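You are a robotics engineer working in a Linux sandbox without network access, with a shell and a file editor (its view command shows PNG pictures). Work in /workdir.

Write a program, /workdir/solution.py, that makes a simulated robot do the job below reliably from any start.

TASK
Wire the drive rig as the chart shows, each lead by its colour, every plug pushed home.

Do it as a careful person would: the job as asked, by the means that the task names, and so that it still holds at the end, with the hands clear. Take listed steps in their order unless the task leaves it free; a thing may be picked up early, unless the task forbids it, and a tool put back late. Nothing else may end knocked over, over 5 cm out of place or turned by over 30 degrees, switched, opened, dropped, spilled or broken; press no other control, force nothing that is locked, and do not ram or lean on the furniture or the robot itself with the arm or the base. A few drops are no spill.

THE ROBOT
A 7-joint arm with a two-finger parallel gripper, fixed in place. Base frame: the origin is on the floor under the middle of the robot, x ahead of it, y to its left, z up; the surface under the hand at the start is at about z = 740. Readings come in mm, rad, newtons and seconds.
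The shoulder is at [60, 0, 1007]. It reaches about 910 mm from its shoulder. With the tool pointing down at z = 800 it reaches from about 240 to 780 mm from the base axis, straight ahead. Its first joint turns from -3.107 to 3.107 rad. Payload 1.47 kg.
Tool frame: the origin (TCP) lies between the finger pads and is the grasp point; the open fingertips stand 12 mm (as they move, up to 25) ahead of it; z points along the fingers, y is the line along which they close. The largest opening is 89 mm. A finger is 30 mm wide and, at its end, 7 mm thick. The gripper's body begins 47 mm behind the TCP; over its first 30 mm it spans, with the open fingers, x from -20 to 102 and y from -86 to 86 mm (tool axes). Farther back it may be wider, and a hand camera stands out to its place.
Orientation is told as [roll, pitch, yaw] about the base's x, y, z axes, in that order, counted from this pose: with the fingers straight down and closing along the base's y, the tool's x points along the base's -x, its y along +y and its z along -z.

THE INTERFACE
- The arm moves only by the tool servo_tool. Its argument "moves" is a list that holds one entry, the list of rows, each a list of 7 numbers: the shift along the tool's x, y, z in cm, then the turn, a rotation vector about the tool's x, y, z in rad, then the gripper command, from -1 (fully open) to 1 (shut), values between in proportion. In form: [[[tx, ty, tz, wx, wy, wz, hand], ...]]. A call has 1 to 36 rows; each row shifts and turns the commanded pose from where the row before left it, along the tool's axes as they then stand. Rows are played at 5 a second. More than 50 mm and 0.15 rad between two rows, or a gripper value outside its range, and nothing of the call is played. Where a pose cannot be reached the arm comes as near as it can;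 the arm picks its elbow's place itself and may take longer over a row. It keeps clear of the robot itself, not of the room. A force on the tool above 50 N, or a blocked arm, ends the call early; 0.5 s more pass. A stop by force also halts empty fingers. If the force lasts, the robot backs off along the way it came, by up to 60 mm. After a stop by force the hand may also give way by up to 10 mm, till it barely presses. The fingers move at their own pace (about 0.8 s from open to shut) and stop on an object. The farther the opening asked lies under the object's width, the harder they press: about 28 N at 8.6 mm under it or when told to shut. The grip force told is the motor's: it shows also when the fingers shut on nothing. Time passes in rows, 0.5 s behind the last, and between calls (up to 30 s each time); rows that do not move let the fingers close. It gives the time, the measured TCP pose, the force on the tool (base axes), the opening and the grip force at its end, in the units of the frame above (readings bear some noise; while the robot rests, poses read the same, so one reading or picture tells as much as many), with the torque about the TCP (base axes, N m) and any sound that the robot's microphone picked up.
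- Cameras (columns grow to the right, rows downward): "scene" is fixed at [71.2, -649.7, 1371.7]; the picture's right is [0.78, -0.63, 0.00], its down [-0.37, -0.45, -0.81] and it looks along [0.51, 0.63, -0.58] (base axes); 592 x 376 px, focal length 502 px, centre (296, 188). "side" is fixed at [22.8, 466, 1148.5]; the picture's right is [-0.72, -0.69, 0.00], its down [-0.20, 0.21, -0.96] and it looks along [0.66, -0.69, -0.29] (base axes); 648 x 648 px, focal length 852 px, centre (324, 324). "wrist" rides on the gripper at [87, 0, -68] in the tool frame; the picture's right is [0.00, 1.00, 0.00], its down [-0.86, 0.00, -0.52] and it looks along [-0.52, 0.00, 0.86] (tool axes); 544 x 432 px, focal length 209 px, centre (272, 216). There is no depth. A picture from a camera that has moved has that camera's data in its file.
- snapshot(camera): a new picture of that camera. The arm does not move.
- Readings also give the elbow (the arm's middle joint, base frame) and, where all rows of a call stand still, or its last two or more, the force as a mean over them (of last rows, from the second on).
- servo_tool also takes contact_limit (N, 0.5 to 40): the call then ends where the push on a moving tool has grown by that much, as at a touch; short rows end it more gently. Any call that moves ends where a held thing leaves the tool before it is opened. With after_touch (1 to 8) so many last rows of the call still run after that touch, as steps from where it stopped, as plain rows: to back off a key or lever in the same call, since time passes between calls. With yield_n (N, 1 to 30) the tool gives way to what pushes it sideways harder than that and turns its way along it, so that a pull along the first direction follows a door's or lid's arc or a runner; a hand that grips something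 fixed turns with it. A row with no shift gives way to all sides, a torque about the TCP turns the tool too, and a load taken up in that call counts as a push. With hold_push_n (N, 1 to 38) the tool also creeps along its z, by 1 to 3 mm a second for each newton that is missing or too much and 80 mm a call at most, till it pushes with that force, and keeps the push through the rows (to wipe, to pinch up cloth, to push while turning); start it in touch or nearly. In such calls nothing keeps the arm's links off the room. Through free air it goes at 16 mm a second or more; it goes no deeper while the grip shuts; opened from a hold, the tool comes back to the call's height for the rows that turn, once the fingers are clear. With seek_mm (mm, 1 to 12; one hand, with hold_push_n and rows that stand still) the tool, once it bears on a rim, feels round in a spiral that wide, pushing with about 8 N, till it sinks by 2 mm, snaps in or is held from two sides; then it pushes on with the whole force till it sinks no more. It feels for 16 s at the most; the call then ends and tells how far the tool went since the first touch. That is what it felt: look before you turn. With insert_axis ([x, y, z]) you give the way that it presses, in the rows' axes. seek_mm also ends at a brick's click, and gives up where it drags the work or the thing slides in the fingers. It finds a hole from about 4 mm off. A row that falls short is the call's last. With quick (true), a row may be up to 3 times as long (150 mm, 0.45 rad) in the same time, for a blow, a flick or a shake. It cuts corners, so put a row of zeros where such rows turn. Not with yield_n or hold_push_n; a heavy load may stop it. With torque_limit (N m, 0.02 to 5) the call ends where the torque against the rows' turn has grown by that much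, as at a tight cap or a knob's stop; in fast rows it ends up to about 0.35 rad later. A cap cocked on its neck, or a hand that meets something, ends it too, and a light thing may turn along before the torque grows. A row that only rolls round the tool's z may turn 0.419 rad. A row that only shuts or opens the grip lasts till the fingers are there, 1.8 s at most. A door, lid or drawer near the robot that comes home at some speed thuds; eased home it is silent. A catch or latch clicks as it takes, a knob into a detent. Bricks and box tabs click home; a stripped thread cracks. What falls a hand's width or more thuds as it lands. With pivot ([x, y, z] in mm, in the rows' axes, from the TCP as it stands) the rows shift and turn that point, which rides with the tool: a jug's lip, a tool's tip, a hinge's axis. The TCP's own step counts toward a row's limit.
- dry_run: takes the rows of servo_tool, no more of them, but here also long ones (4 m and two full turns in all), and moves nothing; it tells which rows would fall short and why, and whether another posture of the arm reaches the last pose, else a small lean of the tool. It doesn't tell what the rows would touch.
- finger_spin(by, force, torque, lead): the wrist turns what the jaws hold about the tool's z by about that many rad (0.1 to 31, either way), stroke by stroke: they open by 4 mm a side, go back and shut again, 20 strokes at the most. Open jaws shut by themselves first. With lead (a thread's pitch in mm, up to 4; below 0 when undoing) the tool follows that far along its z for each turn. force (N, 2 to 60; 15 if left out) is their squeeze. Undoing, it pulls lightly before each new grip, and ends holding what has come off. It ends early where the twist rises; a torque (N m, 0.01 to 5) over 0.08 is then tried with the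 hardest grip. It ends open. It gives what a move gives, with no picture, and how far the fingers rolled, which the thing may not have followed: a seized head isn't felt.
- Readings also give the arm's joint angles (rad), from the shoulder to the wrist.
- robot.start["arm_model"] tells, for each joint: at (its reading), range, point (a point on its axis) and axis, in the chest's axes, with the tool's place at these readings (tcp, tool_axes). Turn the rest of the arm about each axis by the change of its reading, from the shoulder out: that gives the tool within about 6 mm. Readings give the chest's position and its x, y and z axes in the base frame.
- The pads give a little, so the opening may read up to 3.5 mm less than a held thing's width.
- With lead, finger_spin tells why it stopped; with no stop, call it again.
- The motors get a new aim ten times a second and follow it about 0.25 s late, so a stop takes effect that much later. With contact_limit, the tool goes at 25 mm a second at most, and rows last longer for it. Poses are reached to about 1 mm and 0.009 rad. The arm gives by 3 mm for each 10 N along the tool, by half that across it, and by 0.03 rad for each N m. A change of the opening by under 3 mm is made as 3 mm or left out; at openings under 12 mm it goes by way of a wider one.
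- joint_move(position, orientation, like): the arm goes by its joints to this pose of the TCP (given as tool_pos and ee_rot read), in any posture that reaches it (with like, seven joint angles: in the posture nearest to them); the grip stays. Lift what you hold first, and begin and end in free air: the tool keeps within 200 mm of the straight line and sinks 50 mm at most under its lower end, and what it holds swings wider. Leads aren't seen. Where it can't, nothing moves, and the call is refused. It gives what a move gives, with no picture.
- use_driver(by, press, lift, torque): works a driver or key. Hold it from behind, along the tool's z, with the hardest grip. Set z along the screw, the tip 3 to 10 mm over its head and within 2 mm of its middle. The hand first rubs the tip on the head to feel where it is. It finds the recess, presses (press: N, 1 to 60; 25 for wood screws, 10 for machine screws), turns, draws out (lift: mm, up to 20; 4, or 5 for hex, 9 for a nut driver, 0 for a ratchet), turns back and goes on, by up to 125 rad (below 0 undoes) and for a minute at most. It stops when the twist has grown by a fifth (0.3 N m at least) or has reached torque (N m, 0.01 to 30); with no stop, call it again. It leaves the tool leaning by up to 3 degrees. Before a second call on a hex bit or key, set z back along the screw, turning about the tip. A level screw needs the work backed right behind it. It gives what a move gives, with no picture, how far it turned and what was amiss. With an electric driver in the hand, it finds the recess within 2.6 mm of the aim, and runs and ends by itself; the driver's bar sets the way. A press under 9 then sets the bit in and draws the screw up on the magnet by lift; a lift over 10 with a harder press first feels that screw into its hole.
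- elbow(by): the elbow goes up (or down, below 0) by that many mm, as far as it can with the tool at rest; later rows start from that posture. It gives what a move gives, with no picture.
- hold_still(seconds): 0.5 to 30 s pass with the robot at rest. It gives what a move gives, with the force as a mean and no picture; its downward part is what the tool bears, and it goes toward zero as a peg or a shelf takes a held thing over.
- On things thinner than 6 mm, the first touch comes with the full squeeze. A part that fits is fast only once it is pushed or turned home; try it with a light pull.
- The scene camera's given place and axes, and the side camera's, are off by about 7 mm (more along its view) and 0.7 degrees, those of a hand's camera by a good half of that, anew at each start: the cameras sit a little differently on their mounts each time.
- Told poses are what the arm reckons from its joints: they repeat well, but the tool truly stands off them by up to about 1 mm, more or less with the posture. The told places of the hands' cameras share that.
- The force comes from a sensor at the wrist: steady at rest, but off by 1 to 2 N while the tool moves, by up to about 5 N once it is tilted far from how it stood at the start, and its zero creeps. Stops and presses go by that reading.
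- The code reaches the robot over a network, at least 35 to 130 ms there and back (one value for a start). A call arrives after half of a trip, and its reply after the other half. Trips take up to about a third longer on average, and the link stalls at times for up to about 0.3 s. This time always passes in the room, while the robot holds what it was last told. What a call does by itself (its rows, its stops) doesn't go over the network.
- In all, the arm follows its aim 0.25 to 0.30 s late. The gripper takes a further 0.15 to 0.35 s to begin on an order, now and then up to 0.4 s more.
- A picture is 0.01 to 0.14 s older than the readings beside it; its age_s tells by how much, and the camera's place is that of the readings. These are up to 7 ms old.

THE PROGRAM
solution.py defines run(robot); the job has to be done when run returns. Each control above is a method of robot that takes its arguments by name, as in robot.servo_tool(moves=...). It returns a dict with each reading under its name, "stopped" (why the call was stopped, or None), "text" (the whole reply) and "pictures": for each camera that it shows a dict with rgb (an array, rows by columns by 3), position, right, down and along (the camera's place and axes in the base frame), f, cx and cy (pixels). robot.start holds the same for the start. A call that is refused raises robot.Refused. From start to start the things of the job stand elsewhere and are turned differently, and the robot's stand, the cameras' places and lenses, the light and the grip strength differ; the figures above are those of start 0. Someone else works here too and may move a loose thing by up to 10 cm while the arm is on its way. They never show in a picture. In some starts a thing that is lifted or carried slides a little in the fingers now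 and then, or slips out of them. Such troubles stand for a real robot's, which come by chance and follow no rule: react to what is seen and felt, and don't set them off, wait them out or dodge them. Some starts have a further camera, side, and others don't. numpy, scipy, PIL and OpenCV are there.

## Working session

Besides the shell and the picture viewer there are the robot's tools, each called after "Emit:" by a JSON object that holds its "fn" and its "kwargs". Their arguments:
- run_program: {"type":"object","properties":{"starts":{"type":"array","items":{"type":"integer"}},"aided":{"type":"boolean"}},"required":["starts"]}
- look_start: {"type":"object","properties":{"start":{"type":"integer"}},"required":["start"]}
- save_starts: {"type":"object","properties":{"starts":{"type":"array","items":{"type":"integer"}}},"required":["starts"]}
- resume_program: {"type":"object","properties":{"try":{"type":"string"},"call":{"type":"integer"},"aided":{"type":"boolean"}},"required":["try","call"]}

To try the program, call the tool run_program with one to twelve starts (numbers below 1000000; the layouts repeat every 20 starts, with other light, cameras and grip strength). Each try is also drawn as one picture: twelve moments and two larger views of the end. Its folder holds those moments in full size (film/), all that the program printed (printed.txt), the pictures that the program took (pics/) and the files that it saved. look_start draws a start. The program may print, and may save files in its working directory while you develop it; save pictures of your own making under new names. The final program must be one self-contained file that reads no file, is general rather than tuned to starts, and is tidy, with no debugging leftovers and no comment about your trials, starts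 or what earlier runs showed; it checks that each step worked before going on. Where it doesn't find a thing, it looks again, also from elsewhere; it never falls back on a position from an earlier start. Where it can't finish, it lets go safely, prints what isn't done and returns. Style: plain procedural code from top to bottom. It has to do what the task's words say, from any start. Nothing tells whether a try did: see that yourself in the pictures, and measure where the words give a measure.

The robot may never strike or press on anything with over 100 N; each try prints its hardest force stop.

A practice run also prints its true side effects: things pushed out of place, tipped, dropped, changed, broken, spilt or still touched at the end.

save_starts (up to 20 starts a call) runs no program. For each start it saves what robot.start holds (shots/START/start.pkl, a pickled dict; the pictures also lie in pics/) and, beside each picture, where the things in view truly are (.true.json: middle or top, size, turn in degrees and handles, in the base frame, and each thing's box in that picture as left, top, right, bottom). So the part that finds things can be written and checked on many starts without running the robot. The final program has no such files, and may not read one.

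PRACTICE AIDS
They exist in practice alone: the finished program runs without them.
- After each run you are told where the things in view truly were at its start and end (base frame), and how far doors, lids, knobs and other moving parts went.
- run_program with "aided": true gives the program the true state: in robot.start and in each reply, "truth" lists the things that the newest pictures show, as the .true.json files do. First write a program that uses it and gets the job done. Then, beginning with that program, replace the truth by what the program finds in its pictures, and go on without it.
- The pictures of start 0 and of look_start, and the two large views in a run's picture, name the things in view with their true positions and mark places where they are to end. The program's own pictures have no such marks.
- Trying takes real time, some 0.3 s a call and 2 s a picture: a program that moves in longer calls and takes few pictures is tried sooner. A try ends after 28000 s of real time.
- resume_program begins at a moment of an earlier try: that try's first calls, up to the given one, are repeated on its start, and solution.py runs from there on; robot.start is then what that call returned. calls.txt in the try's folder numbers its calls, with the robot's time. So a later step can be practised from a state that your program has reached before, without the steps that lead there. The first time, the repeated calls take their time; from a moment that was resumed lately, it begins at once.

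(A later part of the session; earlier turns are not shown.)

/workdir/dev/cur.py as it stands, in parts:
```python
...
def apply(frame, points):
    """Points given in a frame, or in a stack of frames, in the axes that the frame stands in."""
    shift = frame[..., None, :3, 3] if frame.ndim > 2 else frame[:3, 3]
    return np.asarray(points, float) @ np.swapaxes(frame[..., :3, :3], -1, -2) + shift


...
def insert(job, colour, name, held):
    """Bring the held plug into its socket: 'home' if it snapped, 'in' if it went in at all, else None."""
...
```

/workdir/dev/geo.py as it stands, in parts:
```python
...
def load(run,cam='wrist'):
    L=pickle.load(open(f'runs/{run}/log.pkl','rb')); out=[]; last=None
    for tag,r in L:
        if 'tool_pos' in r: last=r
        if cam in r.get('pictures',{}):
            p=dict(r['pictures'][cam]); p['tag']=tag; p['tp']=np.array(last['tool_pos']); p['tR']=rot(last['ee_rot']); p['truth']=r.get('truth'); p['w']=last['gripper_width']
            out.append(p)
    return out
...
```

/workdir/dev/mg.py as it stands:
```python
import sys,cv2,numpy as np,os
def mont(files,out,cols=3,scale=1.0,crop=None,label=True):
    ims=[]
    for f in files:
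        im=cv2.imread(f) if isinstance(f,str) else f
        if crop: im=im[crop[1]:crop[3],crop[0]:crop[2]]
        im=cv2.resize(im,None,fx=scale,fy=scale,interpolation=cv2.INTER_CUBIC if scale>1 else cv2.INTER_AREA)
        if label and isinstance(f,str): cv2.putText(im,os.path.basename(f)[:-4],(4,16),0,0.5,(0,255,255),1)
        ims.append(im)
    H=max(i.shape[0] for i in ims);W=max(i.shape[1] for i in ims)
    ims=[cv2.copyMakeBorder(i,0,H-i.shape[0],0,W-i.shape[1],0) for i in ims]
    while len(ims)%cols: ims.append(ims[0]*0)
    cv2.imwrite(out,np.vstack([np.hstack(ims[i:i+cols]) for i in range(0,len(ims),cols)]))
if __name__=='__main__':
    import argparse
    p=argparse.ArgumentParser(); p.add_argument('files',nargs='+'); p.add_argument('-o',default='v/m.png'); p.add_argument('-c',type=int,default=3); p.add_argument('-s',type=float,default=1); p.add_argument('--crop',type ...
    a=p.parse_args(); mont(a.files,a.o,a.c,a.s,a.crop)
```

View /workdir/runs/008_start0/film.png

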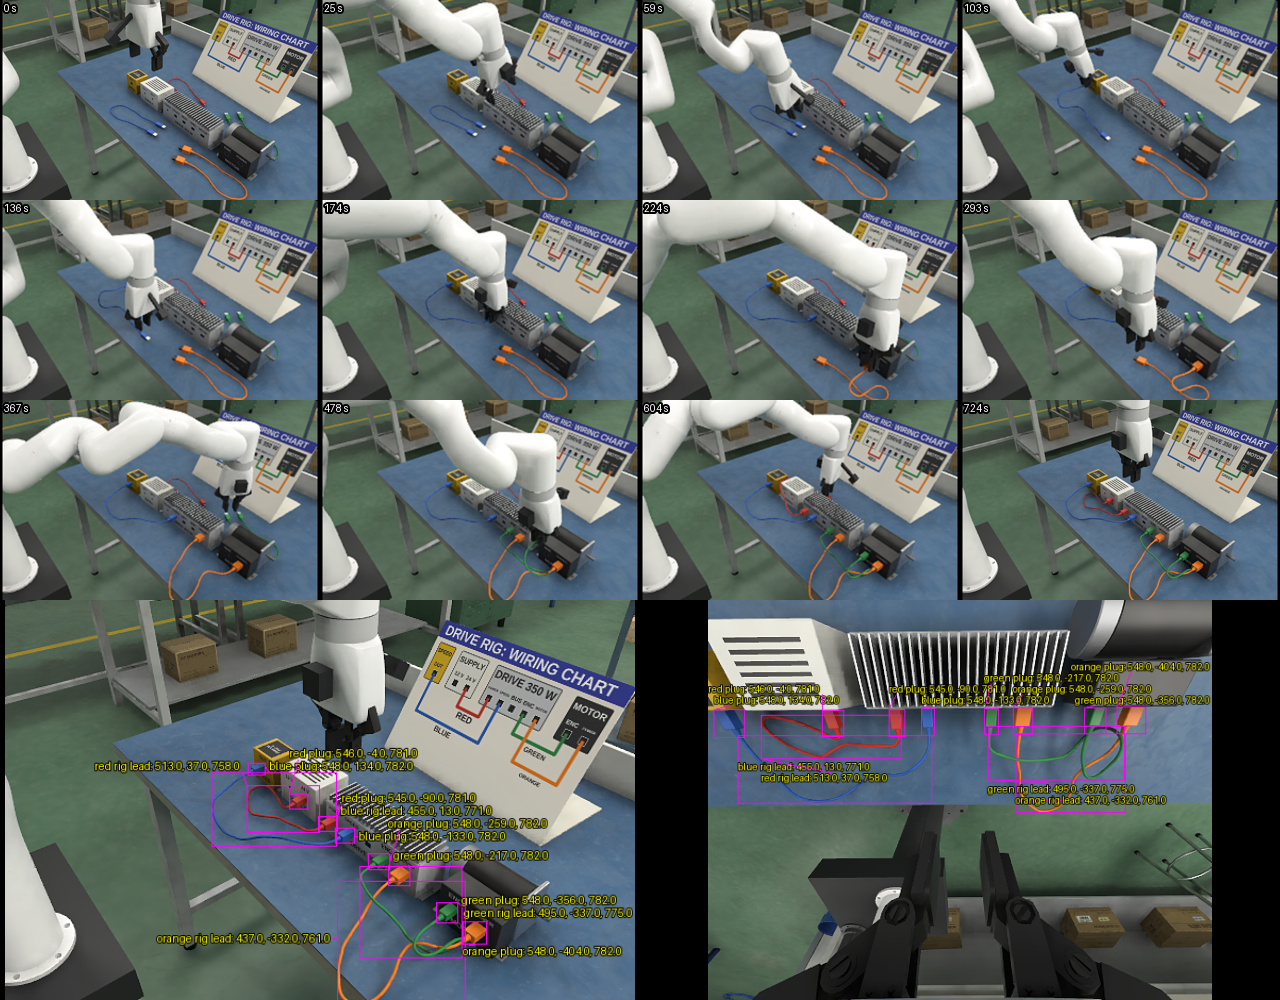

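```bash
cd /workdir; cat > dev/det.py <<'E'
import sys; sys.path.insert(0,'dev')
from rd import *
run=sys.argv[1]; L,j=pickle.load(open(f'runs/{run}/log.pkl','rb')); I=inv(j['rig']); job=SimpleNamespace()
for rg in sys.argv[2:]:
    a,b=map(int,rg.split('-')); call=0
    for i,(n,k,r) in enumerate(L):
        call+= n[0]!='#' and i>0
        if a<=i<=b:
            if n=='servo_tool':
                M=np.array(k['moves'][0]); print(i,f'c{call}',len(M),'d',(M[:,:3].sum(0)*10).round(1),'g',round(M[-1,6],2),'lim',k.get('contact_limit'),'seek' if 'seek_mm' in k else '','->',apply(I,r['tool_pos']).round(1),np.degrees(r['ee_rot']).round(1),'F',r['contact_force'],'w',r['gripper_width'],'t',r['clock'],(r['stopped'] or '')[:75],r.get('heard',''))
            else: print(i,f'c{call}',n)
    print()
E
python3 dev/det.py 008_start0 52-68 102-111 146-162 255-263 382-385
```

```text
52 c37 #fit_held_plug
53 c38 5 d [12.3 -0.2 29.3] g 1.0 lim 10  -> [-42.4 310.   66. ] [  -4.2   17.6 -179.8] F [0.2, 0.4, -0.1] w 15.9 t 83.8  
54 c39 2 d [ 0.2  0.4 -0.7] g 1.0 lim 10  -> [-42.2 308.6  67.1] [  -4.6   17.2 -179.9] F [0.5, 0.2, 0.1] w 15.9 t 84.8  
55 c40 2 d [-0.3 -0.9  0.4] g 1.0 lim 10  -> [-42.6 309.9  67.1] [  -4.2   17.6 -179.8] F [0.1, 0.0, -0.6] w 15.9 t 85.9  
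56 c41 14 d [11.5  0.3  3.6] g 1.0 lim 10  -> [-37. 309.  66.] [  -4.2   17.  -179.8] F [-1.1, 0.3, 0.1] w 15.7 t 88.9 stopped in row 12: the force on the tool changed by as much as was asked; t 
57 c42 4 d [-1.9 -0.1 -0.6] g 1.0 lim None  -> [-39.  309.8  67. ] [  -4.1   17.3 -179.5] F [-0.1, -1.2, 0.1] w 15.7 t 90.3  
58 c43 3 d [0. 0. 0.] g 1.0 lim None seek -> [-30.5 306.7  71.5] [  -5.    13.4 -178.4] F [-0.4, -0.1, -1.6] w 15.1 t 102.9 stopped in row 3: it sank and bears again, or is held from two sides; the c 
59 c44 8 d [6.4 0.3 1.5] g 1.0 lim 30  -> [-29.9 306.5  71.9] [  -5.    12.6 -178.2] F [-16.2, 0.1, 6.5] w 15.1 t 105.2  
60 c45 3 d [1.5 0.1 0.3] g 1.0 lim 30  -> [-29.8 306.6  71.4] [  -5.    12.4 -178.2] F [-18.5, 0.0, 6.8] w 15.1 t 106.4  
61 c46 3 d [1.5 0.1 0.3] g 1.0 lim 30  -> [-28.8 306.6  70.3] [  -5.1   12.3 -178.2] F [-19.7, -0.4, 6.7] w 15.1 t 107.7  
62 c47 3 d [1.5 0.1 0.3] g 1.0 lim 30  -> [-28.4 306.6  70.1] [  -5.1   12.2 -178.2] F [-21.1, -0.4, 6.6] w 15.1 t 108.9  
63 c48 3 d [1.5 0.1 0.3] g 1.0 lim 30  -> [-26.9 306.8  69.7] [  -5.1   12.1 -178.2] F [-22.3, -0.5, 6.1] w 15.1 t 110.2  
64 c49 3 d [1.5 0.1 0.3] g 1.0 lim 30  -> [-26.4 306.9  69.7] [  -5.    11.9 -178.2] F [-23.9, -0.7, 6.0] w 15.1 t 111.4  
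65 c50 3 d [1.5 0.1 0.3] g 1.0 lim 30  -> [-23.  306.9  69. ] [  -5.1   12.2 -178.4] F [-16.7, -0.5, 3.1] w 15.1 t 112.7  snap
66 c51 4 d [-2.2 -0.1 -0.5] g 1.0 lim None  -> [-23.1 306.9  68.9] [  -5.1   12.4 -178.5] F [-14.2, -0.1, 2.2] w 15.1 t 114.1  
67 c51 #push_home
68 c51 #insert

102 c73 5 d [19.3 -0.1 25.7] g 1.0 lim 10  -> [-34.5  41.7  60.9] [  0.    1.7 179.9] F [0.3, 0.5, -0.1] w 15.1 t 158.2  
103 c74 2 d [-0.2 -0.4 -0.8] g 1.0 lim 10  -> [-35.2  42.   61.8] [  -0.4    1.3 -179.7] F [0.0, 0.1, -0.3] w 15.1 t 159.3  
104 c75 14 d [12.1  0.1  0.3] g 1.0 lim 10  -> [-26.1  41.9  60.9] [  -0.4    0.9 -179.7] F [-5.8, 0.1, -0.4] w 15.1 t 162.7  
105 c76 4 d [-2. -0. -0.] g 1.0 lim None  -> [-26.4  41.8  60.9] [  -0.4    1.1 -179.7] F [-0.3, 0.2, -3.3] w 15.1 t 164.2  
106 c77 3 d [0. 0. 0.] g 1.0 lim None seek -> [-21.3  41.1  61. ] [  -0.5    0.8 -178.8] F [-1.6, 0.9, -0.6] w 14.9 t 173.6 stopped in row 3: it sank and bears again, or is held from two sides; the c 
107 c78 7 d [5.1 0.1 0.1] g 1.0 lim 30  -> [-21.1  41.1  61.2] [  -0.5    0.3 -178.8] F [-11.9, 1.9, 5.1] w 14.9 t 175.6  
108 c79 3 d [1.5 0.  0. ] g 1.0 lim 30  -> [-21.   41.1  61.2] [  -0.5    0.1 -178.8] F [-15.4, 2.1, 6.3] w 14.9 t 176.9  
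109 c80 3 d [1.5 0.  0. ] g 1.0 lim 30  -> [-17.2  41.1  61.2] [  -0.5    0.3 -178.8] F [-11.0, 1.1, 4.1] w 14.9 t 178.1  snap
110 c81 3 d [-1.3 -0.  -0. ] g 1.0 lim None  -> [-17.2  41.1  61.2] [  -0.5    0.3 -178.8] F [-9.1, 1.6, 3.0] w 14.9 t 179.4  
111 c81 #push_home

146 c103 5 d [25.6 -3.  18.1] g 1.0 lim 10  -> [ -30.5 -224.7   67.5] [  8.6 -13.8 177.5] F [-0.1, 0.8, -0.4] w 20.8 t 227.1  
147 c104 2 d [ 0.2  0.5 -0.8] g 1.0 lim 10  -> [ -29.9 -225.2   68.8] [  8.4 -13.1 177.5] F [-0.1, 0.4, -0.5] w 20.8 t 228.2  
148 c105 13 d [10.9 -0.1 -2.6] g 1.0 lim 10  -> [ -22.9 -225.1   66.9] [  8.2 -13.7 177.5] F [-6.6, 2.8, -0.2] w 20.8 t 231.4  
149 c106 4 d [-1.9  0.   0.5] g 1.0 lim None  -> [ -22.9 -225.1   66.8] [  8.3 -13.5 177.5] F [-3.9, 1.8, -1.4] w 20.8 t 232.9  
150 c107 3 d [0. 0. 0.] g 1.0 lim None seek -> [ -17.5 -226.6   68.8] [  5.2 -15.7 178.1] F [-10.5, 5.3, 2.5] w 20.5 t 250.2  
151 c108 6 d [ 4.2 -0.  -1.2] g 1.0 lim 30  -> [ -17.2 -226.7   68.9] [  4.9 -16.2 178.1] F [-17.6, 8.7, 5.8] w 20.5 t 252.0  
152 c109 3 d [ 1.4 -0.  -0.4] g 1.0 lim 30  -> [ -15.5 -227.1   68.6] [  4.9 -15.8 178.4] F [-18.4, 9.6, 5.8] w 20.5 t 253.2  
153 c110 3 d [ 1.4 -0.  -0.4] g 1.0 lim 30  -> [ -15.5 -227.1   68.6] [  4.9 -15.9 178.4] F [-21.5, 10.5, 7.2] w 20.5 t 254.5  
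154 c111 3 d [ 1.4 -0.  -0.4] g 1.0 lim 30  -> [ -15.4 -227.1   68.6] [  4.9 -15.9 178.5] F [-24.8, 11.8, 8.2] w 20.5 t 255.8  
155 c112 3 d [ 1.4 -0.  -0.4] g 1.0 lim 30  -> [ -15.4 -227.1   68.6] [  4.9 -16.  178.5] F [-28.3, 13.2, 9.4] w 20.5 t 257.0  
156 c113 3 d [ 1.4 -0.  -0.4] g 1.0 lim 30  -> [ -15.3 -227.2   68.6] [  4.9 -16.1 178.6] F [-31.4, 14.4, 10.4] w 20.5 t 258.2  
157 c114 3 d [ 1.4  0.  -0.4] g 1.0 lim 30  -> [ -15.3 -227.2   68.7] [  4.8 -16.2 178.7] F [-37.2, 17.9, 12.7] w 20.5 t 259.5  
158 c115 7 d [-5.1 -0.   1.5] g 1.0 lim None  -> [ -15.4 -227.1   68.6] [  4.8 -15.9 178.6] F [-25.0, 12.2, 8.3] w 20.5 t 261.6  
159 c115 #push_home
160 c115 #insert
161 c116 3 d [0. 0. 0.] g 0.33 lim None  -> [ -15.4 -227.3   69. ] [  4.7 -15.7 178.9] F [-0.4, -0.1, 0.5] w 30.0 t 264.0  
162 c117 5 d [ -1.5   0.  -30. ] g 0.33 lim None  -> [  -9.7 -228.    88.2] [  5.2 -16.7 178.2] F [-14.3, 0.4, -6.8] w 30.0 t 265.7  

255 c182 2 d [-0.1  0.7  0.5] g 1.0 lim 10  -> [-35.9 -42.3  60.4] [ -0.6   1.7 179.6] F [-0.1, 0.4, -0.7] w 15.1 t 400.8  
256 c183 2 d [ 0.6 -0.3 -0.6] g 1.0 lim 10  -> [-35.  -41.4  61.6] [ -0.9   1.3 179.1] F [0.0, 0.2, -0.6] w 14.9 t 401.8  
257 c184 14 d [12.1 -0.2  0.3] g 1.0 lim 10  -> [-26.1 -42.1  60.3] [ -0.9   0.8 179.1] F [-5.1, 1.6, -2.1] w 14.9 t 405.3  
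258 c185 4 d [-2.  0. -0.] g 1.0 lim None  -> [-26.1 -42.1  60.2] [ -0.6   0.9 179.1] F [-3.4, 0.3, -2.1] w 14.9 t 406.7  
259 c186 3 d [0. 0. 0.] g 1.0 lim None seek -> [-19.7 -42.6  60.8] [ -1.3  -0.1 179.3] F [-6.8, -0.5, 0.3] w 15.1 t 424.0  
260 c187 4 d [ 2.9 -0.  -0. ] g 1.0 lim 30  -> [-18.4 -42.5  61. ] [ -1.4  -0.4 179.3] F [-8.9, 0.2, -0.4] w 15.1 t 425.4  
261 c188 3 d [ 1.5 -0.  -0. ] g 1.0 lim 30  -> [-16.8 -42.2  60.9] [ -1.4  -0.3 179.3] F [-9.2, 0.2, 1.0] w 15.1 t 426.7  snap
262 c189 3 d [-1.1  0.   0. ] g 1.0 lim None  -> [-16.7 -42.2  60.9] [ -1.4  -0.3 179.3] F [-7.5, 0.1, -0.9] w 15.1 t 427.9  
263 c189 #push_home

382 c269 5 d [  0.   0. -20.] g 1.0 lim 8  -> [143.8 133.8  47.5] [  2.2  -5.1 108.1] F [-0.3, 0.2, -0.3] w 15.1 t 609.2  
383 c270 35 d [-173.8   87.6  -30.9] g 1.0 lim 8  -> [  1.7 164.4 135.6] [ -0.9  -0.8 161.5] F [3.1, 3.1, -1.7] w 15.1 t 619.7 stopped in row 25: the force on the tool changed by as much as was asked; t 
384 c271 20 d [-54.    2.9  49.1] g 1.0 lim 14  -> [-18.  168.3 173.2] [ -0.9   0.  169.4] F [-0.5, 0.3, -0.2] w 15.1 t 623.1 stopped in row 8: the force on the tool changed by as much as was asked; th 
385 c271 #carry
```

```bash
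cd /workdir && ls && wc -l src/* dev/*.py && cat src/a_head.py src/b_move.py src/c_pic.py
```

```text
dev
pics
runs
shots
solution.py
src
start0
v
   127 src/a_head.py
   113 src/b_move.py
    79 src/c_pic.py
   148 src/d_rig.py
   155 src/e_plug.py
   179 src/f_grasp.py
   165 src/g_job.py
    36 dev/an.py
    46 dev/ba.py
    40 dev/base.py
   966 dev/cur.py
    12 dev/det.py
    33 dev/e1.py
    32 dev/geo.py
    17 dev/mg.py
    13 dev/mont.py
    20 dev/ov.py
    40 dev/rd.py
     6 dev/t1.py
    14 dev/t2.py
    32 dev/t3.py
    32 dev/t4.py
    20 dev/t5.py
    27 dev/t6.py
    16 dev/t7.py
    41 dev/wrap.py
    32 dev/x_survey.py
  2441 total
"""Wire the drive rig as its chart shows.

The wrist camera is calibrated on the scene, the rig is measured by its sockets, and each plug is
found by fitting a model to its outline, gripped from above and pushed home.
Lengths are in mm, angles in rad, and poses are 4 x 4 matrices.
"""
from itertools import combinations, product
from types import SimpleNamespace

import cv2
import numpy as np
from numpy.linalg import inv, norm
from scipy.optimize import least_squares
from scipy.spatial.transform import Rotation

# The chart: the two sockets that each lead joins.
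WIRING = {
    "blue": ("speed OUT", "drive SPEED"),
    "orange": ("motor POWER", "drive MOTOR"),
    "green": ("drive ENC", "motor ENC"),
    "red": ("drive POWER", "supply 24 V"),
}

# The rig, in its own frame: the origin is on the table under the drive's BUS socket,
# x points into the front panels and y along them. Sockets are (y, width, height).
TABLE_Z = 740.0
SOCKET_Z = 42.0
SOCKETS = {
    "speed OUT": (310.8, 13, 9), "supply 12 V": (219.5, 6, 6), "supply 24 V": (171.0, 6, 6),
    "drive POWER": (84.5, 6, 6), "drive SPEED": (42.0, 13, 9), "drive BUS": (0.0, 13, 9),
    "drive ENC": (-42.0, 13, 9), "drive MOTOR": (-84.5, 15, 8),
    "motor ENC": (-180.5, 13, 9), "motor POWER": (-228.5, 15, 8),
}
UNITS = np.array([  # boxes: lowest and highest corner
    [[0, 276, 0], [56, 346, 72]], [[0, 140, 0], [80, 250, 74]],
    [[0, -110, 0], [70, 110, 72]], [[2, -108, 0], [68, 108, 85]],
    [[0, -257, 0], [45, -152, 72]], [[45, -272, 0], [115, -138, 70]],
    [[58, -272, 0], [102, -138, 80]], [[72, -305, 0], [90, -272, 55]],
], float)
CHART_LEAN, CHART_HEIGHT = 0.3, 290.0

# A plug, in its own frame: the origin is the middle of its body, x points to its nose.
# Sizes are (length, width, height).
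BODY = {"blue": (25, 15, 14), "green": (25, 15, 14), "orange": (25, 20, 14), "red": (25, 15, 14)}
NOSE = {"blue": [(10.5, 12, 10), (3, 11, 4)], "green": [(10.5, 12, 10), (3, 11, 4)],
        "orange": [(12, 14, 7)], "red": [(10, 5.5, 5.5)]}
ROUNDING = 1.8
GOOD_MATCH = 0.8

# The robot.
DOWN = np.diag([-1.0, 1.0, -1.0])
SHOULDER = np.array([60.0, 0.0, 1007.0])
FULL_OPENING = 89.0
FINGER_TIP = 25.0
TRAVEL_HEIGHT, CARRY_HEIGHT = 160.0, 135.0
TABLE_CHROMA = np.array([-0.21, 0.2])


# ---------------------------------------------------------------- geometry

def pose(position=(0, 0, 0), angles=(0, 0, 0)):
    """The pose, or stack of poses, with this position and (roll, pitch, yaw)."""
    turn = Rotation.from_euler("xyz", angles).as_matrix()
    result = np.zeros(np.broadcast_shapes(np.shape(position)[:-1], turn.shape[:-2]) + (4, 4))
    result[..., :3, :3], result[..., :3, 3], result[..., 3, 3] = turn, position, 1
    return result


def pose_numbers(frame):
    return np.r_[frame[:3, 3], Rotation.from_matrix(frame[:3, :3]).as_euler("xyz")]


def apply(frame, points):
    """Points given in a frame, or in a stack of frames, in the axes that the frame stands in."""
    shift = frame[..., None, :3, 3] if frame.ndim > 2 else frame[:3, 3]
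    return np.asarray(points, float) @ np.swapaxes(frame[..., :3, :3], -1, -2) + shift


def unit(vectors):
    return vectors / np.maximum(norm(vectors, axis=-1, keepdims=True), 1e-9)


def wrap(angle):
    return (angle + np.pi) % (2 * np.pi) - np.pi


def grid(xs, ys, zs):
    return np.stack(np.meshgrid(xs, ys, zs, indexing="ij"), -1).reshape(-1, 3).astype(float)


def box_distance(points, boxes):
    """Distance of each point from the nearest box, below zero inside it."""
    nearest = np.full(points.shape[:-1], np.inf)
    for low, high in boxes:
        beyond = np.maximum(low - points, points - high)
        nearest = np.minimum(nearest, norm(np.maximum(beyond, 0), axis=-1) + np.minimum(beyond.max(-1), 0))
    return nearest


def hidden(eye, points, boxes):
    """Whether a box stands between the eye and each point."""
    result = np.zeros(points.shape[:-1], bool)
    way = points - eye + 1e-6
    for low, high in boxes:
        first, second = (low - eye) / way, (high - eye) / way
        enter, leave = np.minimum(first, second).max(-1), np.maximum(first, second).min(-1)
        result |= (enter < leave) & (enter < 1) & (leave > 0)
    return result


def climb(score, starts, spread, rounds=30, size=60):
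    """Improve each start by an evolution strategy; return the best result and its score."""
    random = np.random.default_rng(0)
    mean = np.array(starts, float)
    count, dims = mean.shape
    shape = np.tile(np.diag(np.square(spread, dtype=float)), (count, 1, 1))
    for _ in range(rounds):
        root = np.linalg.cholesky(shape + 1e-12 * np.eye(dims))
        steps = random.normal(size=(count, size, dims)) @ np.swapaxes(root, 1, 2)
        scores = score((mean[:, None] + steps).reshape(-1, dims)).reshape(count, size)
        best = np.take_along_axis(steps, np.argsort(-scores)[:, :size // 5, None], 1)
        shape = 0.5 * shape + 0.5 * np.swapaxes(best, 1, 2) @ best / best.shape[1]
        mean += best.mean(1)
    scores = score(mean)
    return mean[np.argmax(scores)], scores.max()


# ---------------------------------------------------------------- moving the arm

def hand_pose(position, yaw, lean=(0, 0, 0)):
    """A pose of the tool: fingers down, turned by yaw, then leant by a level rotation vector."""
    result = pose(position, (0, 0, yaw))
    result[:3, :3] = Rotation.from_rotvec(lean).as_matrix() @ result[:3, :3] @ DOWN
    return result


def yaw_and_lean(tool):
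    axis = np.cross([0, 0, -1], tool[:3, 2])
    lean = unit(axis) * np.arctan2(norm(axis), -tool[2, 2])
    upright = Rotation.from_rotvec(-lean).as_matrix() @ tool[:3, :3] @ DOWN
    return np.arctan2(upright[1, 0], upright[0, 0]), lean


def bearing(tool):
    return np.arctan2(tool[1, 3] - SHOULDER[1], tool[0, 3] - SHOULDER[0])


def wrist_angle(tool):
    """About where the last joint stands at this pose."""
    return wrap(np.pi + bearing(tool) - yaw_and_lean(tool)[0])


def within_reach(tool):
    """Whether the arm's sixth joint would lie neither too far from the shoulder nor too near."""
    axis = tool[:3, 2]
    flange = tool[:3, 3] - 247 * axis - SHOULDER
    joint = flange - 76 * unit(flange - axis * (flange @ axis))
    return norm(joint) < 638 and norm(flange[:2]) > 185


def shifted(frame, by):
    return pose(by) @ frame


def note(job, reply):
    job.reading = reply
    job.tool = pose(reply["tool_pos"], reply["ee_rot"])
    job.tool[:3, :3] = job.tool[:3, :3] @ DOWN
    return reply


def path_between(start, goal, step, turn=None):
    """Poses from start to goal, at most one row apart."""
    (yaw, lean), (end_yaw, end_lean) = yaw_and_lean(start), yaw_and_lean(goal)
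    turn = wrap(end_yaw - yaw) if turn is None else turn
    way = goal[:3, 3] - start[:3, 3]
    count = int(np.ceil(max(norm(way) / step, (abs(turn) + norm(end_lean - lean)) / 0.14, 1)))
    return [hand_pose(start[:3, 3] + part * way, yaw + part * turn, lean + part * (end_lean - lean))
            for part in np.linspace(0, 1, count + 1)]


def rows_along(job, path):
    steps = [inv(before) @ after for before, after in zip(path, path[1:])]
    return [[*(step[:3, 3] / 10).tolist(), *Rotation.from_matrix(step[:3, :3]).as_rotvec().tolist(), job.grip]
            for step in steps]


def follow(job, path, limit=None):
    """Run along a path that begins at the tool; False if a touch or a stop ended it."""
    rows = rows_along(job, path + path[-1:])
    options = {"contact_limit": limit} if limit else {}
    for first in range(0, len(rows), 36):
        if note(job, job.robot.servo_tool(moves=[rows[first:first + 36]], **options))["stopped"]:
            return False
    return True


def move(job, goal, step=40, limit=None):
    return follow(job, path_between(job.tool, goal, step), limit)


def settle(job, goal, limit=None):
    """Move to the goal and take out what error is left."""
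    for _ in range(3):
        if not move(job, goal, 10, limit):
            return False
        error = pose_numbers(inv(goal) @ job.tool)
        if norm(error[:3]) < 0.6 and norm(error[3:]) < 0.01:
            break
    return True


def route(job, goal, height, step=40):
    """A path that rises to the height, crosses over clear of the chart, turning the way the wrist has room for,
    and comes down."""
    start, joint = job.tool, job.reading["joint angles"][6]
    turn = joint + wrap(wrist_angle(start) - joint) - wrist_angle(goal) + bearing(goal) - bearing(start)
    stops = [shifted(end, (0, 0, max(0, job.rig[2, 3] + height - end[2, 3]))) for end in (start, goal)]
    if job.chart is not None and abs(turn) > 0.2:
        room = [-apply(inv(job.chart), stop[:3, 3])[0] for stop in stops]
        stops[1:1] = [shifted(stop, job.rig[:3, 0] * min(0, gap - 115)) for stop, gap in zip(stops, room)]
    stops = [start, *stops, goal]
    path = [start]
    for index, (before, after) in enumerate(zip(stops, stops[1:])):
        if index == len(stops) // 2 - 1:
            path += path_between(before, after, step, turn)[1:]
        elif not np.allclose(before, after):
            path += path_between(before, after, step)[1:]
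    return path


def travel(job, goal):
    return follow(job, route(job, goal, TRAVEL_HEIGHT))


def set_opening(job, width):
    job.grip = 1 - 2 * width / FULL_OPENING
    note(job, job.robot.servo_tool(moves=[[[0, 0, 0, 0, 0, 0, job.grip]] * 3]))


# ---------------------------------------------------------------- pictures

def make_view(job, picture):
    axes = Rotation.from_matrix(np.array([picture["right"], picture["down"], picture["along"]]).T)
    told = np.eye(4)
    told[:3, :3], told[:3, 3] = axes.as_matrix(), picture["position"]
    return SimpleNamespace(rgb=np.asarray(picture["rgb"], np.float32), told=told, camera=told @ job.mount_error,
                           focal=picture["f"], centre=np.array([picture["cx"], picture["cy"]]) - 0.5, tool=job.tool)


def look(job):
    return make_view(job, job.robot.snapshot(camera="wrist")["pictures"]["wrist"])


def look_from(job, goal):
    travel(job, goal)
    return look(job)


def to_pixels(view, local):
    """Pixels of points given in the camera's axes; far outside the picture for those behind it."""
    depth = local[..., 2:]
    return np.where(depth > 5, local[..., :2] * view.focal / np.maximum(depth, 5) + view.centre, -1000)


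def project(view, points):
    return to_pixels(view, apply(inv(view.camera), points))


def rays(view, pixels):
    flat = (pixels - view.centre) / view.focal
    return unit(np.concatenate([flat, np.ones_like(flat[..., :1])], -1))


def sample(image, pixels, blank=0.0, method=cv2.INTER_LINEAR):
    """The image's values at an array of pixels."""
    flat = pixels.reshape(-1, 2).astype(np.float32)
    padded = np.resize(flat, (len(flat) // 256 + 1, 256, 2))
    values = cv2.remap(image, padded, None, method, borderValue=(blank,) * 4)
    return values.reshape((-1,) + image.shape[2:])[:len(flat)].reshape(pixels.shape[:-1] + image.shape[2:])


def chroma(rgb):
    """The logarithms of red over green and of blue over green."""
    level = np.log(cv2.GaussianBlur(rgb, (0, 0), 0.6) + 4)
    return level[..., [0, 2]] - level[..., 1:2]


def ramp(values, none, full):
    return np.clip((values - none) / (full - none), 0, 1)


def colour_map(job, view, colour):
    """How far each pixel has the colour, from 0 to 1."""
    red, blue = np.moveaxis(chroma(view.rgb) - job.colour_cast, -1, 0)
    if colour == "blue":
        match = ramp(blue + 0.6 * red, 0.14, 0.25) * ramp(red, -0.08, -0.18)
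    elif colour == "green":
        match = ramp(red, -0.35, -0.55) * ramp(blue, -0.05, -0.22)
    elif colour == "red":
        match = ramp(red, 0.3, 0.7) * ramp(blue + 0.3 * red, -0.2, 0.0)
    elif colour == "orange":
        match = ramp(red, 0.12, 0.32) * ramp(blue + 0.3 * red, -0.1, -0.3) * ramp(blue + 3.5 * red, -0.2, 0.2)
    elif colour == "yellow":
        match = ramp(red, -0.05, 0.05) * ramp(blue + 3.5 * red, 0.2, -0.1)
    elif colour == "grey":
        match = ramp(np.hypot(red, blue), 0.22, 0.12)
    else:
        match = ramp(np.hypot(red - TABLE_CHROMA[0], blue - TABLE_CHROMA[1]), 0.22, 0.12)
    return match.astype(np.float32)


def measure_colour_cast(job, views, points):
    """The camera's colour cast, from the commonest bluish colour at these points of the table."""
    seen = np.concatenate([sample(chroma(view.rgb), project(view, points), np.nan) for view in views])
    typical = np.median(seen[seen[:, 1] - seen[:, 0] > 0.2], 0)
    job.colour_cast = np.nan_to_num(typical - TABLE_CHROMA)
```

```bash
cd /workdir && cat src/d_rig.py src/e_plug.py
```

```text
# ---------------------------------------------------------------- the rig and the chart

def spot_rig(job, view):
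    """The rig's rough pose from the colours of its tops, and how well they match."""
    measure_colour_cast(job, [view], grid(np.arange(350, 750, 10), np.arange(-500, 300, 10), [TABLE_Z]))
    grey, table = colour_map(job, view, "grey"), colour_map(job, view, "table")
    light = view.rgb.mean(-1) / np.median(view.rgb.mean(-1)[table > 0.5])
    marks = [
        (colour_map(job, view, "yellow"), np.r_[grid([3, 53], range(280, 346, 12), [72]),
                                                grid(range(4, 56, 12), [279, 343], [72])]),
        (grey * ramp(light, 1.1, 1.5), grid([4, 76], range(144, 250, 17), [74])),
        (grey, grid([4, 35, 66], range(-105, 110, 30), [80])),
        (1 - table, grid([4, 40], range(-252, -152, 24), [72])),
        (table, np.r_[grid([-14], range(-250, 350, 50), [0]), grid([10, 45], [366], [72])]),
        (table, np.r_[grid([90], range(-100, 110, 50), [85]), grid([95], range(150, 350, 48), [74])]),
    ]

    def score(numbers):
        rigs = pose(np.c_[numbers[:, :2], np.full(len(numbers), TABLE_Z)], numbers[:, 2:] * [0, 0, 1])
        return np.mean([sample(image, project(view, apply(rigs, points))).mean(1) for image, points in marks], 0)

    tries = grid(np.arange(280, 720, 8), np.arange(-520, 250, 8), np.arange(-0.3, 0.31, 0.06))
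    (x, y, yaw), match = climb(score, tries[np.argsort(-score(tries))[:4]], (5, 5, 0.03), 15)
    return pose((x, y, TABLE_Z), (0, 0, yaw)), match


def find_rig(job):
    """Look over the table from high up until the rig is seen."""
    for x, y in ((480, -100), (480, 120), (420, -320), (580, -100)):
        view = look_from(job, hand_pose((x, y, 1100), np.arctan2(y, x - SHOULDER[0]) + 0.3))
        rig, match = spot_rig(job, view)
        if match > 0.65:
            job.rig = rig
            return True
    return False


def survey(job):
    """Pictures of the rig from all sides; the first four look at its front panels."""
    stations = [((-55, -130, 110), 0.7, (0, 0, 0)), ((-55, 30, 110), 0.9, (0, 0.3, 0)),
                ((-45, 290, 120), 0.4, (0.25, 0, 0)), ((-50, 200, 135), -0.7, (0, 0, 0)),
                ((0, 20, 160), -1.5, (0, -0.3, 0)), ((70, 160, 200), np.pi, (0, -0.35, 0)),
                ((70, -110, 200), np.pi, (0, -0.35, 0)), ((-20, -60, 150), 2.0, (-0.3, 0, 0))]
    views = {}
    for index in (0, 1, 2, 7, 6, 5, 4, 3):
        views[index] = look_from(job, job.rig @ hand_pose(*stations[index]))
    return [views[index] for index in sorted(views)]


def match_features(job, views):
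    """Pairs of rays that meet, from features matched on the table, the panels and the tops."""
    sift, pairs = cv2.SIFT_create(contrastThreshold=0.02), []
    planes = [((-170, 380, 5), (0, -0.7, 0), (0.7, 0, 0), (980, 600)),
              ((0, 360, 95), (0, -0.5, 0), (0, 0, -0.5), (1280, 200)),
              ((-20, 370, 73), (0, -0.5, 0), (0.5, 0, 0), (1300, 260))]
    for corner, right, down, (width, height) in planes:
        steps = np.array([right, down])
        spots = apply(job.rig, corner + np.stack(np.meshgrid(range(width), range(height)), -1) @ steps)
        found = []
        for index, view in enumerate(views):
            flat = sample(view.rgb.mean(-1) + 1, project(view, spots), method=cv2.INTER_CUBIC)
            inside = cv2.erode(np.uint8(flat > 0), np.ones((15, 15)))
            keys, marks = sift.detectAndCompute(np.uint8(np.clip(flat * 105 / np.median(view.rgb), 0, 255)), inside)
            if len(keys) > 2:
                places = np.array([key.pt for key in keys]) - 0.25
                found.append((index, places, marks, rays(view, project(view, apply(job.rig, corner + places @ steps)))))
        for (one, places, marks, ways), (other, places2, marks2, ways2) in combinations(found, 2):
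            for best, next_best in cv2.BFMatcher().knnMatch(marks, marks2, k=2):
                here, there = best.queryIdx, best.trainIdx
                if best.distance < 0.7 * next_best.distance and norm(places[here] - places2[there]) < 50:
                    pairs.append([one, other, *ways[here], *ways2[there]])
    return np.array(pairs).reshape(-1, 8)


def calibrate(job, views):
    """Find how the camera sits on its mount, so that matched rays meet."""
    pairs = match_features(job, views)
    one, other = pairs[:, 0].astype(int), pairs[:, 1].astype(int)
    told = np.array([view.told for view in views])

    def misses(error):
        cameras = told @ pose(error[:3], error[3:])
        first = np.einsum("nij,nj->ni", cameras[one, :3, :3], pairs[:, 2:5])
        second = np.einsum("nij,nj->ni", cameras[other, :3, :3], pairs[:, 5:8])
        base = cameras[other, :3, 3] - cameras[one, :3, 3]
        scale = np.hypot(norm(np.cross(base, first), axis=1), norm(np.cross(base, second), axis=1))
        return np.r_[(np.cross(first, second) * base).sum(1) / scale * views[0].focal, error[:3] / 20, error[3:] / 0.05]

    error = np.zeros(6)
    for tolerance in (2.0, 0.4):
        error = least_squares(misses, error, loss="cauchy", f_scale=tolerance, x_scale=[1] * 3 + [0.005] * 3).x
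    job.mount_error = pose(error[:3], error[3:])
    for view in views:
        view.camera = view.told @ job.mount_error


def fit_sockets(job, views):
    """The rig's exact pose from its dark sockets, and how well they match."""
    inner, outer = [], []
    for name, (y, width, height) in SOCKETS.items():
        if not name.startswith("motor"):
            angles = np.arange(12) * np.pi / 6
            ring = np.c_[np.zeros(12), np.cos(angles), np.sin(angles)]
            ring /= 1 if width == height else np.abs(ring).max(1, keepdims=True)
            inner.append([0, y, SOCKET_Z] + ring * [0, width / 2 - 0.8, height / 2 - 0.8])
            outer.append([0, y, SOCKET_Z] + ring * [0, width / 2 + 0.8, height / 2 + 0.8])
    rims = np.concatenate(inner + outer)
    images = [np.log(view.rgb.mean(-1) + 10) for view in views]

    def score(numbers):
        points = apply(job.rig @ pose(numbers[:, :3], numbers[:, 3:] * [0, 0, 1]), rims)
        total = 0
        for view, image in zip(views, images):
            dark, light = np.split(sample(image, project(view, points), np.nan), 2, axis=1)
            total += np.tanh(2 * np.nan_to_num(light - dark)).mean(1)
        return total / len(views)

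    tries = np.array(list(product(np.arange(-18, 19, 2.0), np.arange(-18, 19, 2.0), (-4, 0, 4),
                                  np.arange(-0.04, 0.041, 0.01))))
    best, match = climb(score, tries[np.argsort(-score(tries))[:6]], (1.5, 1.5, 1.5, 0.006))
    return job.rig @ pose(best[:3], (0, 0, best[3])), match


def find_chart(job, views):
    """Measure where the chart's lower edge stands behind the rig, if these views show it."""
    xs, ys = np.arange(130, 480, 2.0), np.arange(-500, 600, 5.0)
    points = grid(xs, ys, [0])
    white, seen = np.zeros(len(points)), np.zeros(len(points))
    for view in views:
        light = view.rgb.mean(-1)
        table = colour_map(job, view, "table")
        card = colour_map(job, view, "grey") * ramp(light / np.median(light[table > 0.5]), 1.0, 1.25)
        pixels = project(view, apply(job.rig, points))
        clear = ~hidden(apply(inv(job.rig), view.camera[:3, 3]), points, UNITS + [[-8] * 3, [8] * 3])
        white += sample(card, pixels) * clear
        seen += sample(card + table, pixels) * clear
    state = np.where(seen > 0.5, 2 * white / np.maximum(seen, 0.5) - 1, 0).reshape(len(xs), len(ys))
    edges = np.array([state[i:i + 8].mean(0) - state[i - 4:i].mean(0) for i in range(4, len(xs) - 8)])
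    foot = np.c_[xs[4 + edges.argmax(0)], ys][edges.max(0) > 1.5]
    lines = [(slope, offset) for slope in np.arange(-0.6, 0.6, 0.02) for offset in foot[:, 0] - slope * foot[:, 1]]
    fits = [np.abs(foot[:, 0] - slope * foot[:, 1] - offset) < 4 for slope, offset in lines]
    foot = foot[max(fits, key=np.sum)] if fits else foot
    if len(foot) >= 30:
        slope, offset = np.polyfit(foot[:, 1], foot[:, 0], 1)
        job.chart = job.rig @ pose((offset, 0, 0), (0, CHART_LEAN, -np.arctan(slope)))
        job.chart_box = np.array([[[0, foot[0, 1] - 40, -50], [200, foot[-1, 1] + 40, CHART_HEIGHT]]])


# ---------------------------------------------------------------- seeing plugs

def plug_boxes(colour):
    """The body, the nose and the nose's tip."""
    body = np.array(BODY[colour]) / 2
    boxes = [[-body, body]]
    for length, width, height in NOSE[colour]:
        start = boxes[-1][1][0]
        boxes.append([(start, -width / 2, -height / 2), (start + length, width / 2, height / 2)])
    return np.array(boxes)


def nose_length(colour):
    return sum(length for length, _, _ in NOSE[colour])


def plug_edges(colour):
    """Points along a plug's edges, with the way each edge runs, its two faces, its radius and its part."""
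    axes, edges = np.eye(3), []
    for index, (low, high) in enumerate(plug_boxes(colour)[:1 if colour == "red" else None]):
        radius, part, counts = [(ROUNDING, "body", (7, 5, 4)), (0, "nose", (3, 4, 2)), (0, "nose", (0, 4, 0))][index]
        for along, first, second in product(range(3), (-1, 1), (-1, 1)):
            faces = first * axes[along - 1], second * axes[along - 2]
            if index < 2 or second > 0 and along == 2 or first > 0 and along == 1:
                for step in np.linspace(-1, 1, 2 * counts[along] + 1)[1::2]:
                    point = (low + high) / 2 + ((high - low) / 2 - radius) * (sum(faces) + step * axes[along])
                    edges.append((point, axes[along], *faces, radius, part))
    rods = [(-15.0, 3.7, "tail"), (-18.0, 3.2, "tail"), (-21.0, 2.7, "tail")]
    rods += [(x, 2.75, "nose") for x in (13.5, 15.5, 17.5, 19.5)] if colour == "red" else []
    for (x, radius, part), side in product(rods, (-1, 1)):
        edges.append((x * axes[0], side * axes[0], np.zeros(3), np.zeros(3), radius, part))
    if colour == "red":
        edges += [(19.75 * axes[0], side * axes[1], axes[0], -axes[0], 2.75, "nose") for side in (-1, 1)]
    return [np.array(column) for column in zip(*edges)]


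def outline_match(view, image, colour, edges, plugs, coarse):
    """For each pose of a plug, how well its edges lie on those of a picture (colours and colour map)."""
    points, along, face, other_face, radius, part = edges
    to_camera = inv(view.camera) @ plugs
    eye = inv(to_camera)[:, None, :3, 3]
    pixel = norm(eye, axis=-1, keepdims=True) / view.focal
    sight = unit(eye - points)
    across = np.cross(along, sight)
    length = norm(across, axis=-1)
    across = unit(across) * np.where((across * (face + other_face)).sum(-1, keepdims=True) < 0, -1, 1)
    facing, other_facing = (sight * face).sum(-1), (sight * other_face).sum(-1)
    rim, fold = facing * other_facing <= 0, ramp(np.minimum(facing, other_facing), 0.08, 0.3)
    spots = points + radius[:, None] * np.where(rim[..., None], across, unit(face + other_face))
    boxes = plug_boxes(colour)
    length *= (part == "body") | ~hidden(eye, spots, boxes[:1 if colour == "red" else None] + [[0.4], [-0.4]])

    def at(spots):
        return sample(image, to_pixels(view, apply(to_camera, spots)))

    def mean(values, weights):
        return (values * weights * length).sum(1) / ((weights * length).sum(1) + 1)

    reach = across * pixel
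    coloured = at(spots - 1.8 * reach)[..., 3] - at(spots + 2.8 * reach)[..., 3]
    body = at(grid([-9, -3, 3], [-3, 3], [0]))[..., 3].mean(1)
    nose = at(grid([19, 22], [0], [0]))[..., 3].mean(1)
    match = mean(coloured, rim * (part == "body")) + 0.3 * mean(coloured, part == "tail") + 0.4 * (body - 1) - 0.25 * nose
    if coarse:
        return match
    step = norm(at(spots - 0.7 * reach)[..., :3] - at(spots + 0.7 * reach)[..., :3], axis=-1)
    sharp = step / (step + 0.35)
    return (0.6 * match + mean(sharp * coloured.clip(0), rim * (part == "body"))
            + 0.7 * mean(sharp, (rim + fold) * (part == "nose"))
            + ((sharp - 0.25) * fold * length * (part == "body")).sum(1) / 30)


def plug_matcher(job, views, colour):
    """A function that tells how well plug poses agree with these views."""
    edges = plug_edges(colour)
    images = [np.dstack([view.rgb / np.median(view.rgb), colour_map(job, view, colour)]) for view in views]

    def match(plugs, coarse=False):
        return np.mean([outline_match(view, image, colour, edges, plugs, coarse)
                        for view, image in zip(views, images)], 0)
    return match


def fit_loose_plug(job, views, colour, near):
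    """The pose of the plug that lies near this point, and how well it matches."""
    match = plug_matcher(job, views, colour)
    corners = grid(*plug_boxes(colour)[0].T * 0.95)

    def score(numbers, coarse=False):
        plugs = pose(numbers[:, :3], numbers[:, 3:])
        height = apply(plugs, corners)[..., 2].min(1) - job.rig[2, 3]
        tilt = np.hypot(np.sin(2 * numbers[:, 3]) / 2, numbers[:, 4])
        return (match(plugs, coarse) + 0.05 * np.minimum(height + 0.5, 0)
                - 0.015 * np.log1p((tilt / 0.04) ** 2) - 0.03 * np.log1p(height ** 2))

    random = np.random.default_rng(0)
    tries = random.normal([*near, 0, 0, 0], [3, 3, 3, 0.4, 0.3, 0], (3000, 6))
    tries[:, 5] = random.uniform(-np.pi, np.pi, len(tries))
    rough, _ = climb(lambda numbers: score(numbers, True), tries[np.argsort(-score(tries, True))[:5]],
                     (2, 2, 2, 0.3, 0.2, 0.2), 10, 50)
    starts = [[*rough[:3], roll, *rough[4:]] for roll in (-0.8, -0.4, 0, 0.4, 0.8, np.pi / 2)]
    best, _ = climb(score, starts, (0.8, 0.8, 1.2, 0.12, 0.12, 0.05), 22, 40)
    plug = pose(best[:3], best[3:])
    return plug, match(plug[None])[0]


def fit_held_plug(job, view, colour, expected):
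    """The pose of the plug in the tool's frame, and how well it matches."""
    match = plug_matcher(job, [view], colour)

    def held(numbers):
        return pose(expected[:3, 3] + numbers[..., :3]) @ pose((0, 0, 0), numbers[..., 3:] * [0, 1, 0]) @ (
            pose(-expected[:3, 3]) @ expected @ pose((0, 0, 0), numbers[..., 3:] * [1, 0, 1]))

    def score(numbers):
        doubt = np.log1p((numbers / [1.5, 1, 1.5, 0.1, 0.05, 0.03]) ** 2).sum(1)
        return match(view.tool @ held(numbers)) - 0.02 * doubt

    tries = np.random.default_rng(0).normal(0, [5, 0.7, 4, 0.15, 0.3, 0.03], (3000, 6))
    starts = np.r_[np.zeros((1, 6)), tries[np.argsort(-score(tries))[:4]]]
    best, _ = climb(score, starts, (1, 0.5, 1, 0.08, 0.06, 0.02), 25, 50)
    return held(best), match(view.tool @ held(best[None]))[0]


def spot_plugs(job, views, colour):
    """Points where the views show a patch of this colour as thick as a plug that isn't plugged in yet."""
    depths = [cv2.distanceTransform(np.uint8(colour_map(job, view, colour) > 0.5), cv2.DIST_L2, 5) for view in views]
    view, to_rig, spots = views[0], inv(job.rig), []
    eye = apply(to_rig, view.camera[:3, 3])
    smooth = cv2.GaussianBlur(depths[0], (0, 0), 1.5)
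    for row, column in np.argwhere((smooth == cv2.dilate(smooth, np.ones((9, 9)))) & (smooth > 1.3)):
        way = (to_rig @ view.camera)[:3, :3] @ rays(view, np.array([column, row], float))
        if way[2] > -0.3:
            continue
        line = eye + np.outer((np.arange(7, 110, 2.0) - eye[2]) / way[2], way)
        if min([np.inf] + [norm(line - seat(name)[:3, 3], axis=1).min() for name in job.plugged & set(WIRING[colour])]) < 14:
            continue
        line = line[~hidden(eye, line, UNITS) & (np.abs(line[:, :2] - [100, 40]) < [300, 520]).all(1)]
        if job.chart is not None and len(line):
            line = line[box_distance(apply(inv(job.chart) @ job.rig, line), job.chart_box) > 3]
        if len(line):
            points = apply(job.rig, line if len(views) > 1 else line[:1])
            thickness = np.min([(sample(depth, project(each, points)) - 1) * apply(inv(each.camera), points)[:, 2]
                                / each.focal for each, depth in zip(views, depths)], 0)
            best = np.argmax(thickness - 0.01 * points[:, 2])
            if 4 < thickness[best] < 18 and all(norm(points[best] - other) > 15 for other in spots):
                spots.append(points[best])
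    return spots


def seat(name):
    """The pose, in the rig's frame, of a plug that is home in this socket."""
    return pose((-12.5, SOCKETS[name][0], SOCKET_Z))
```

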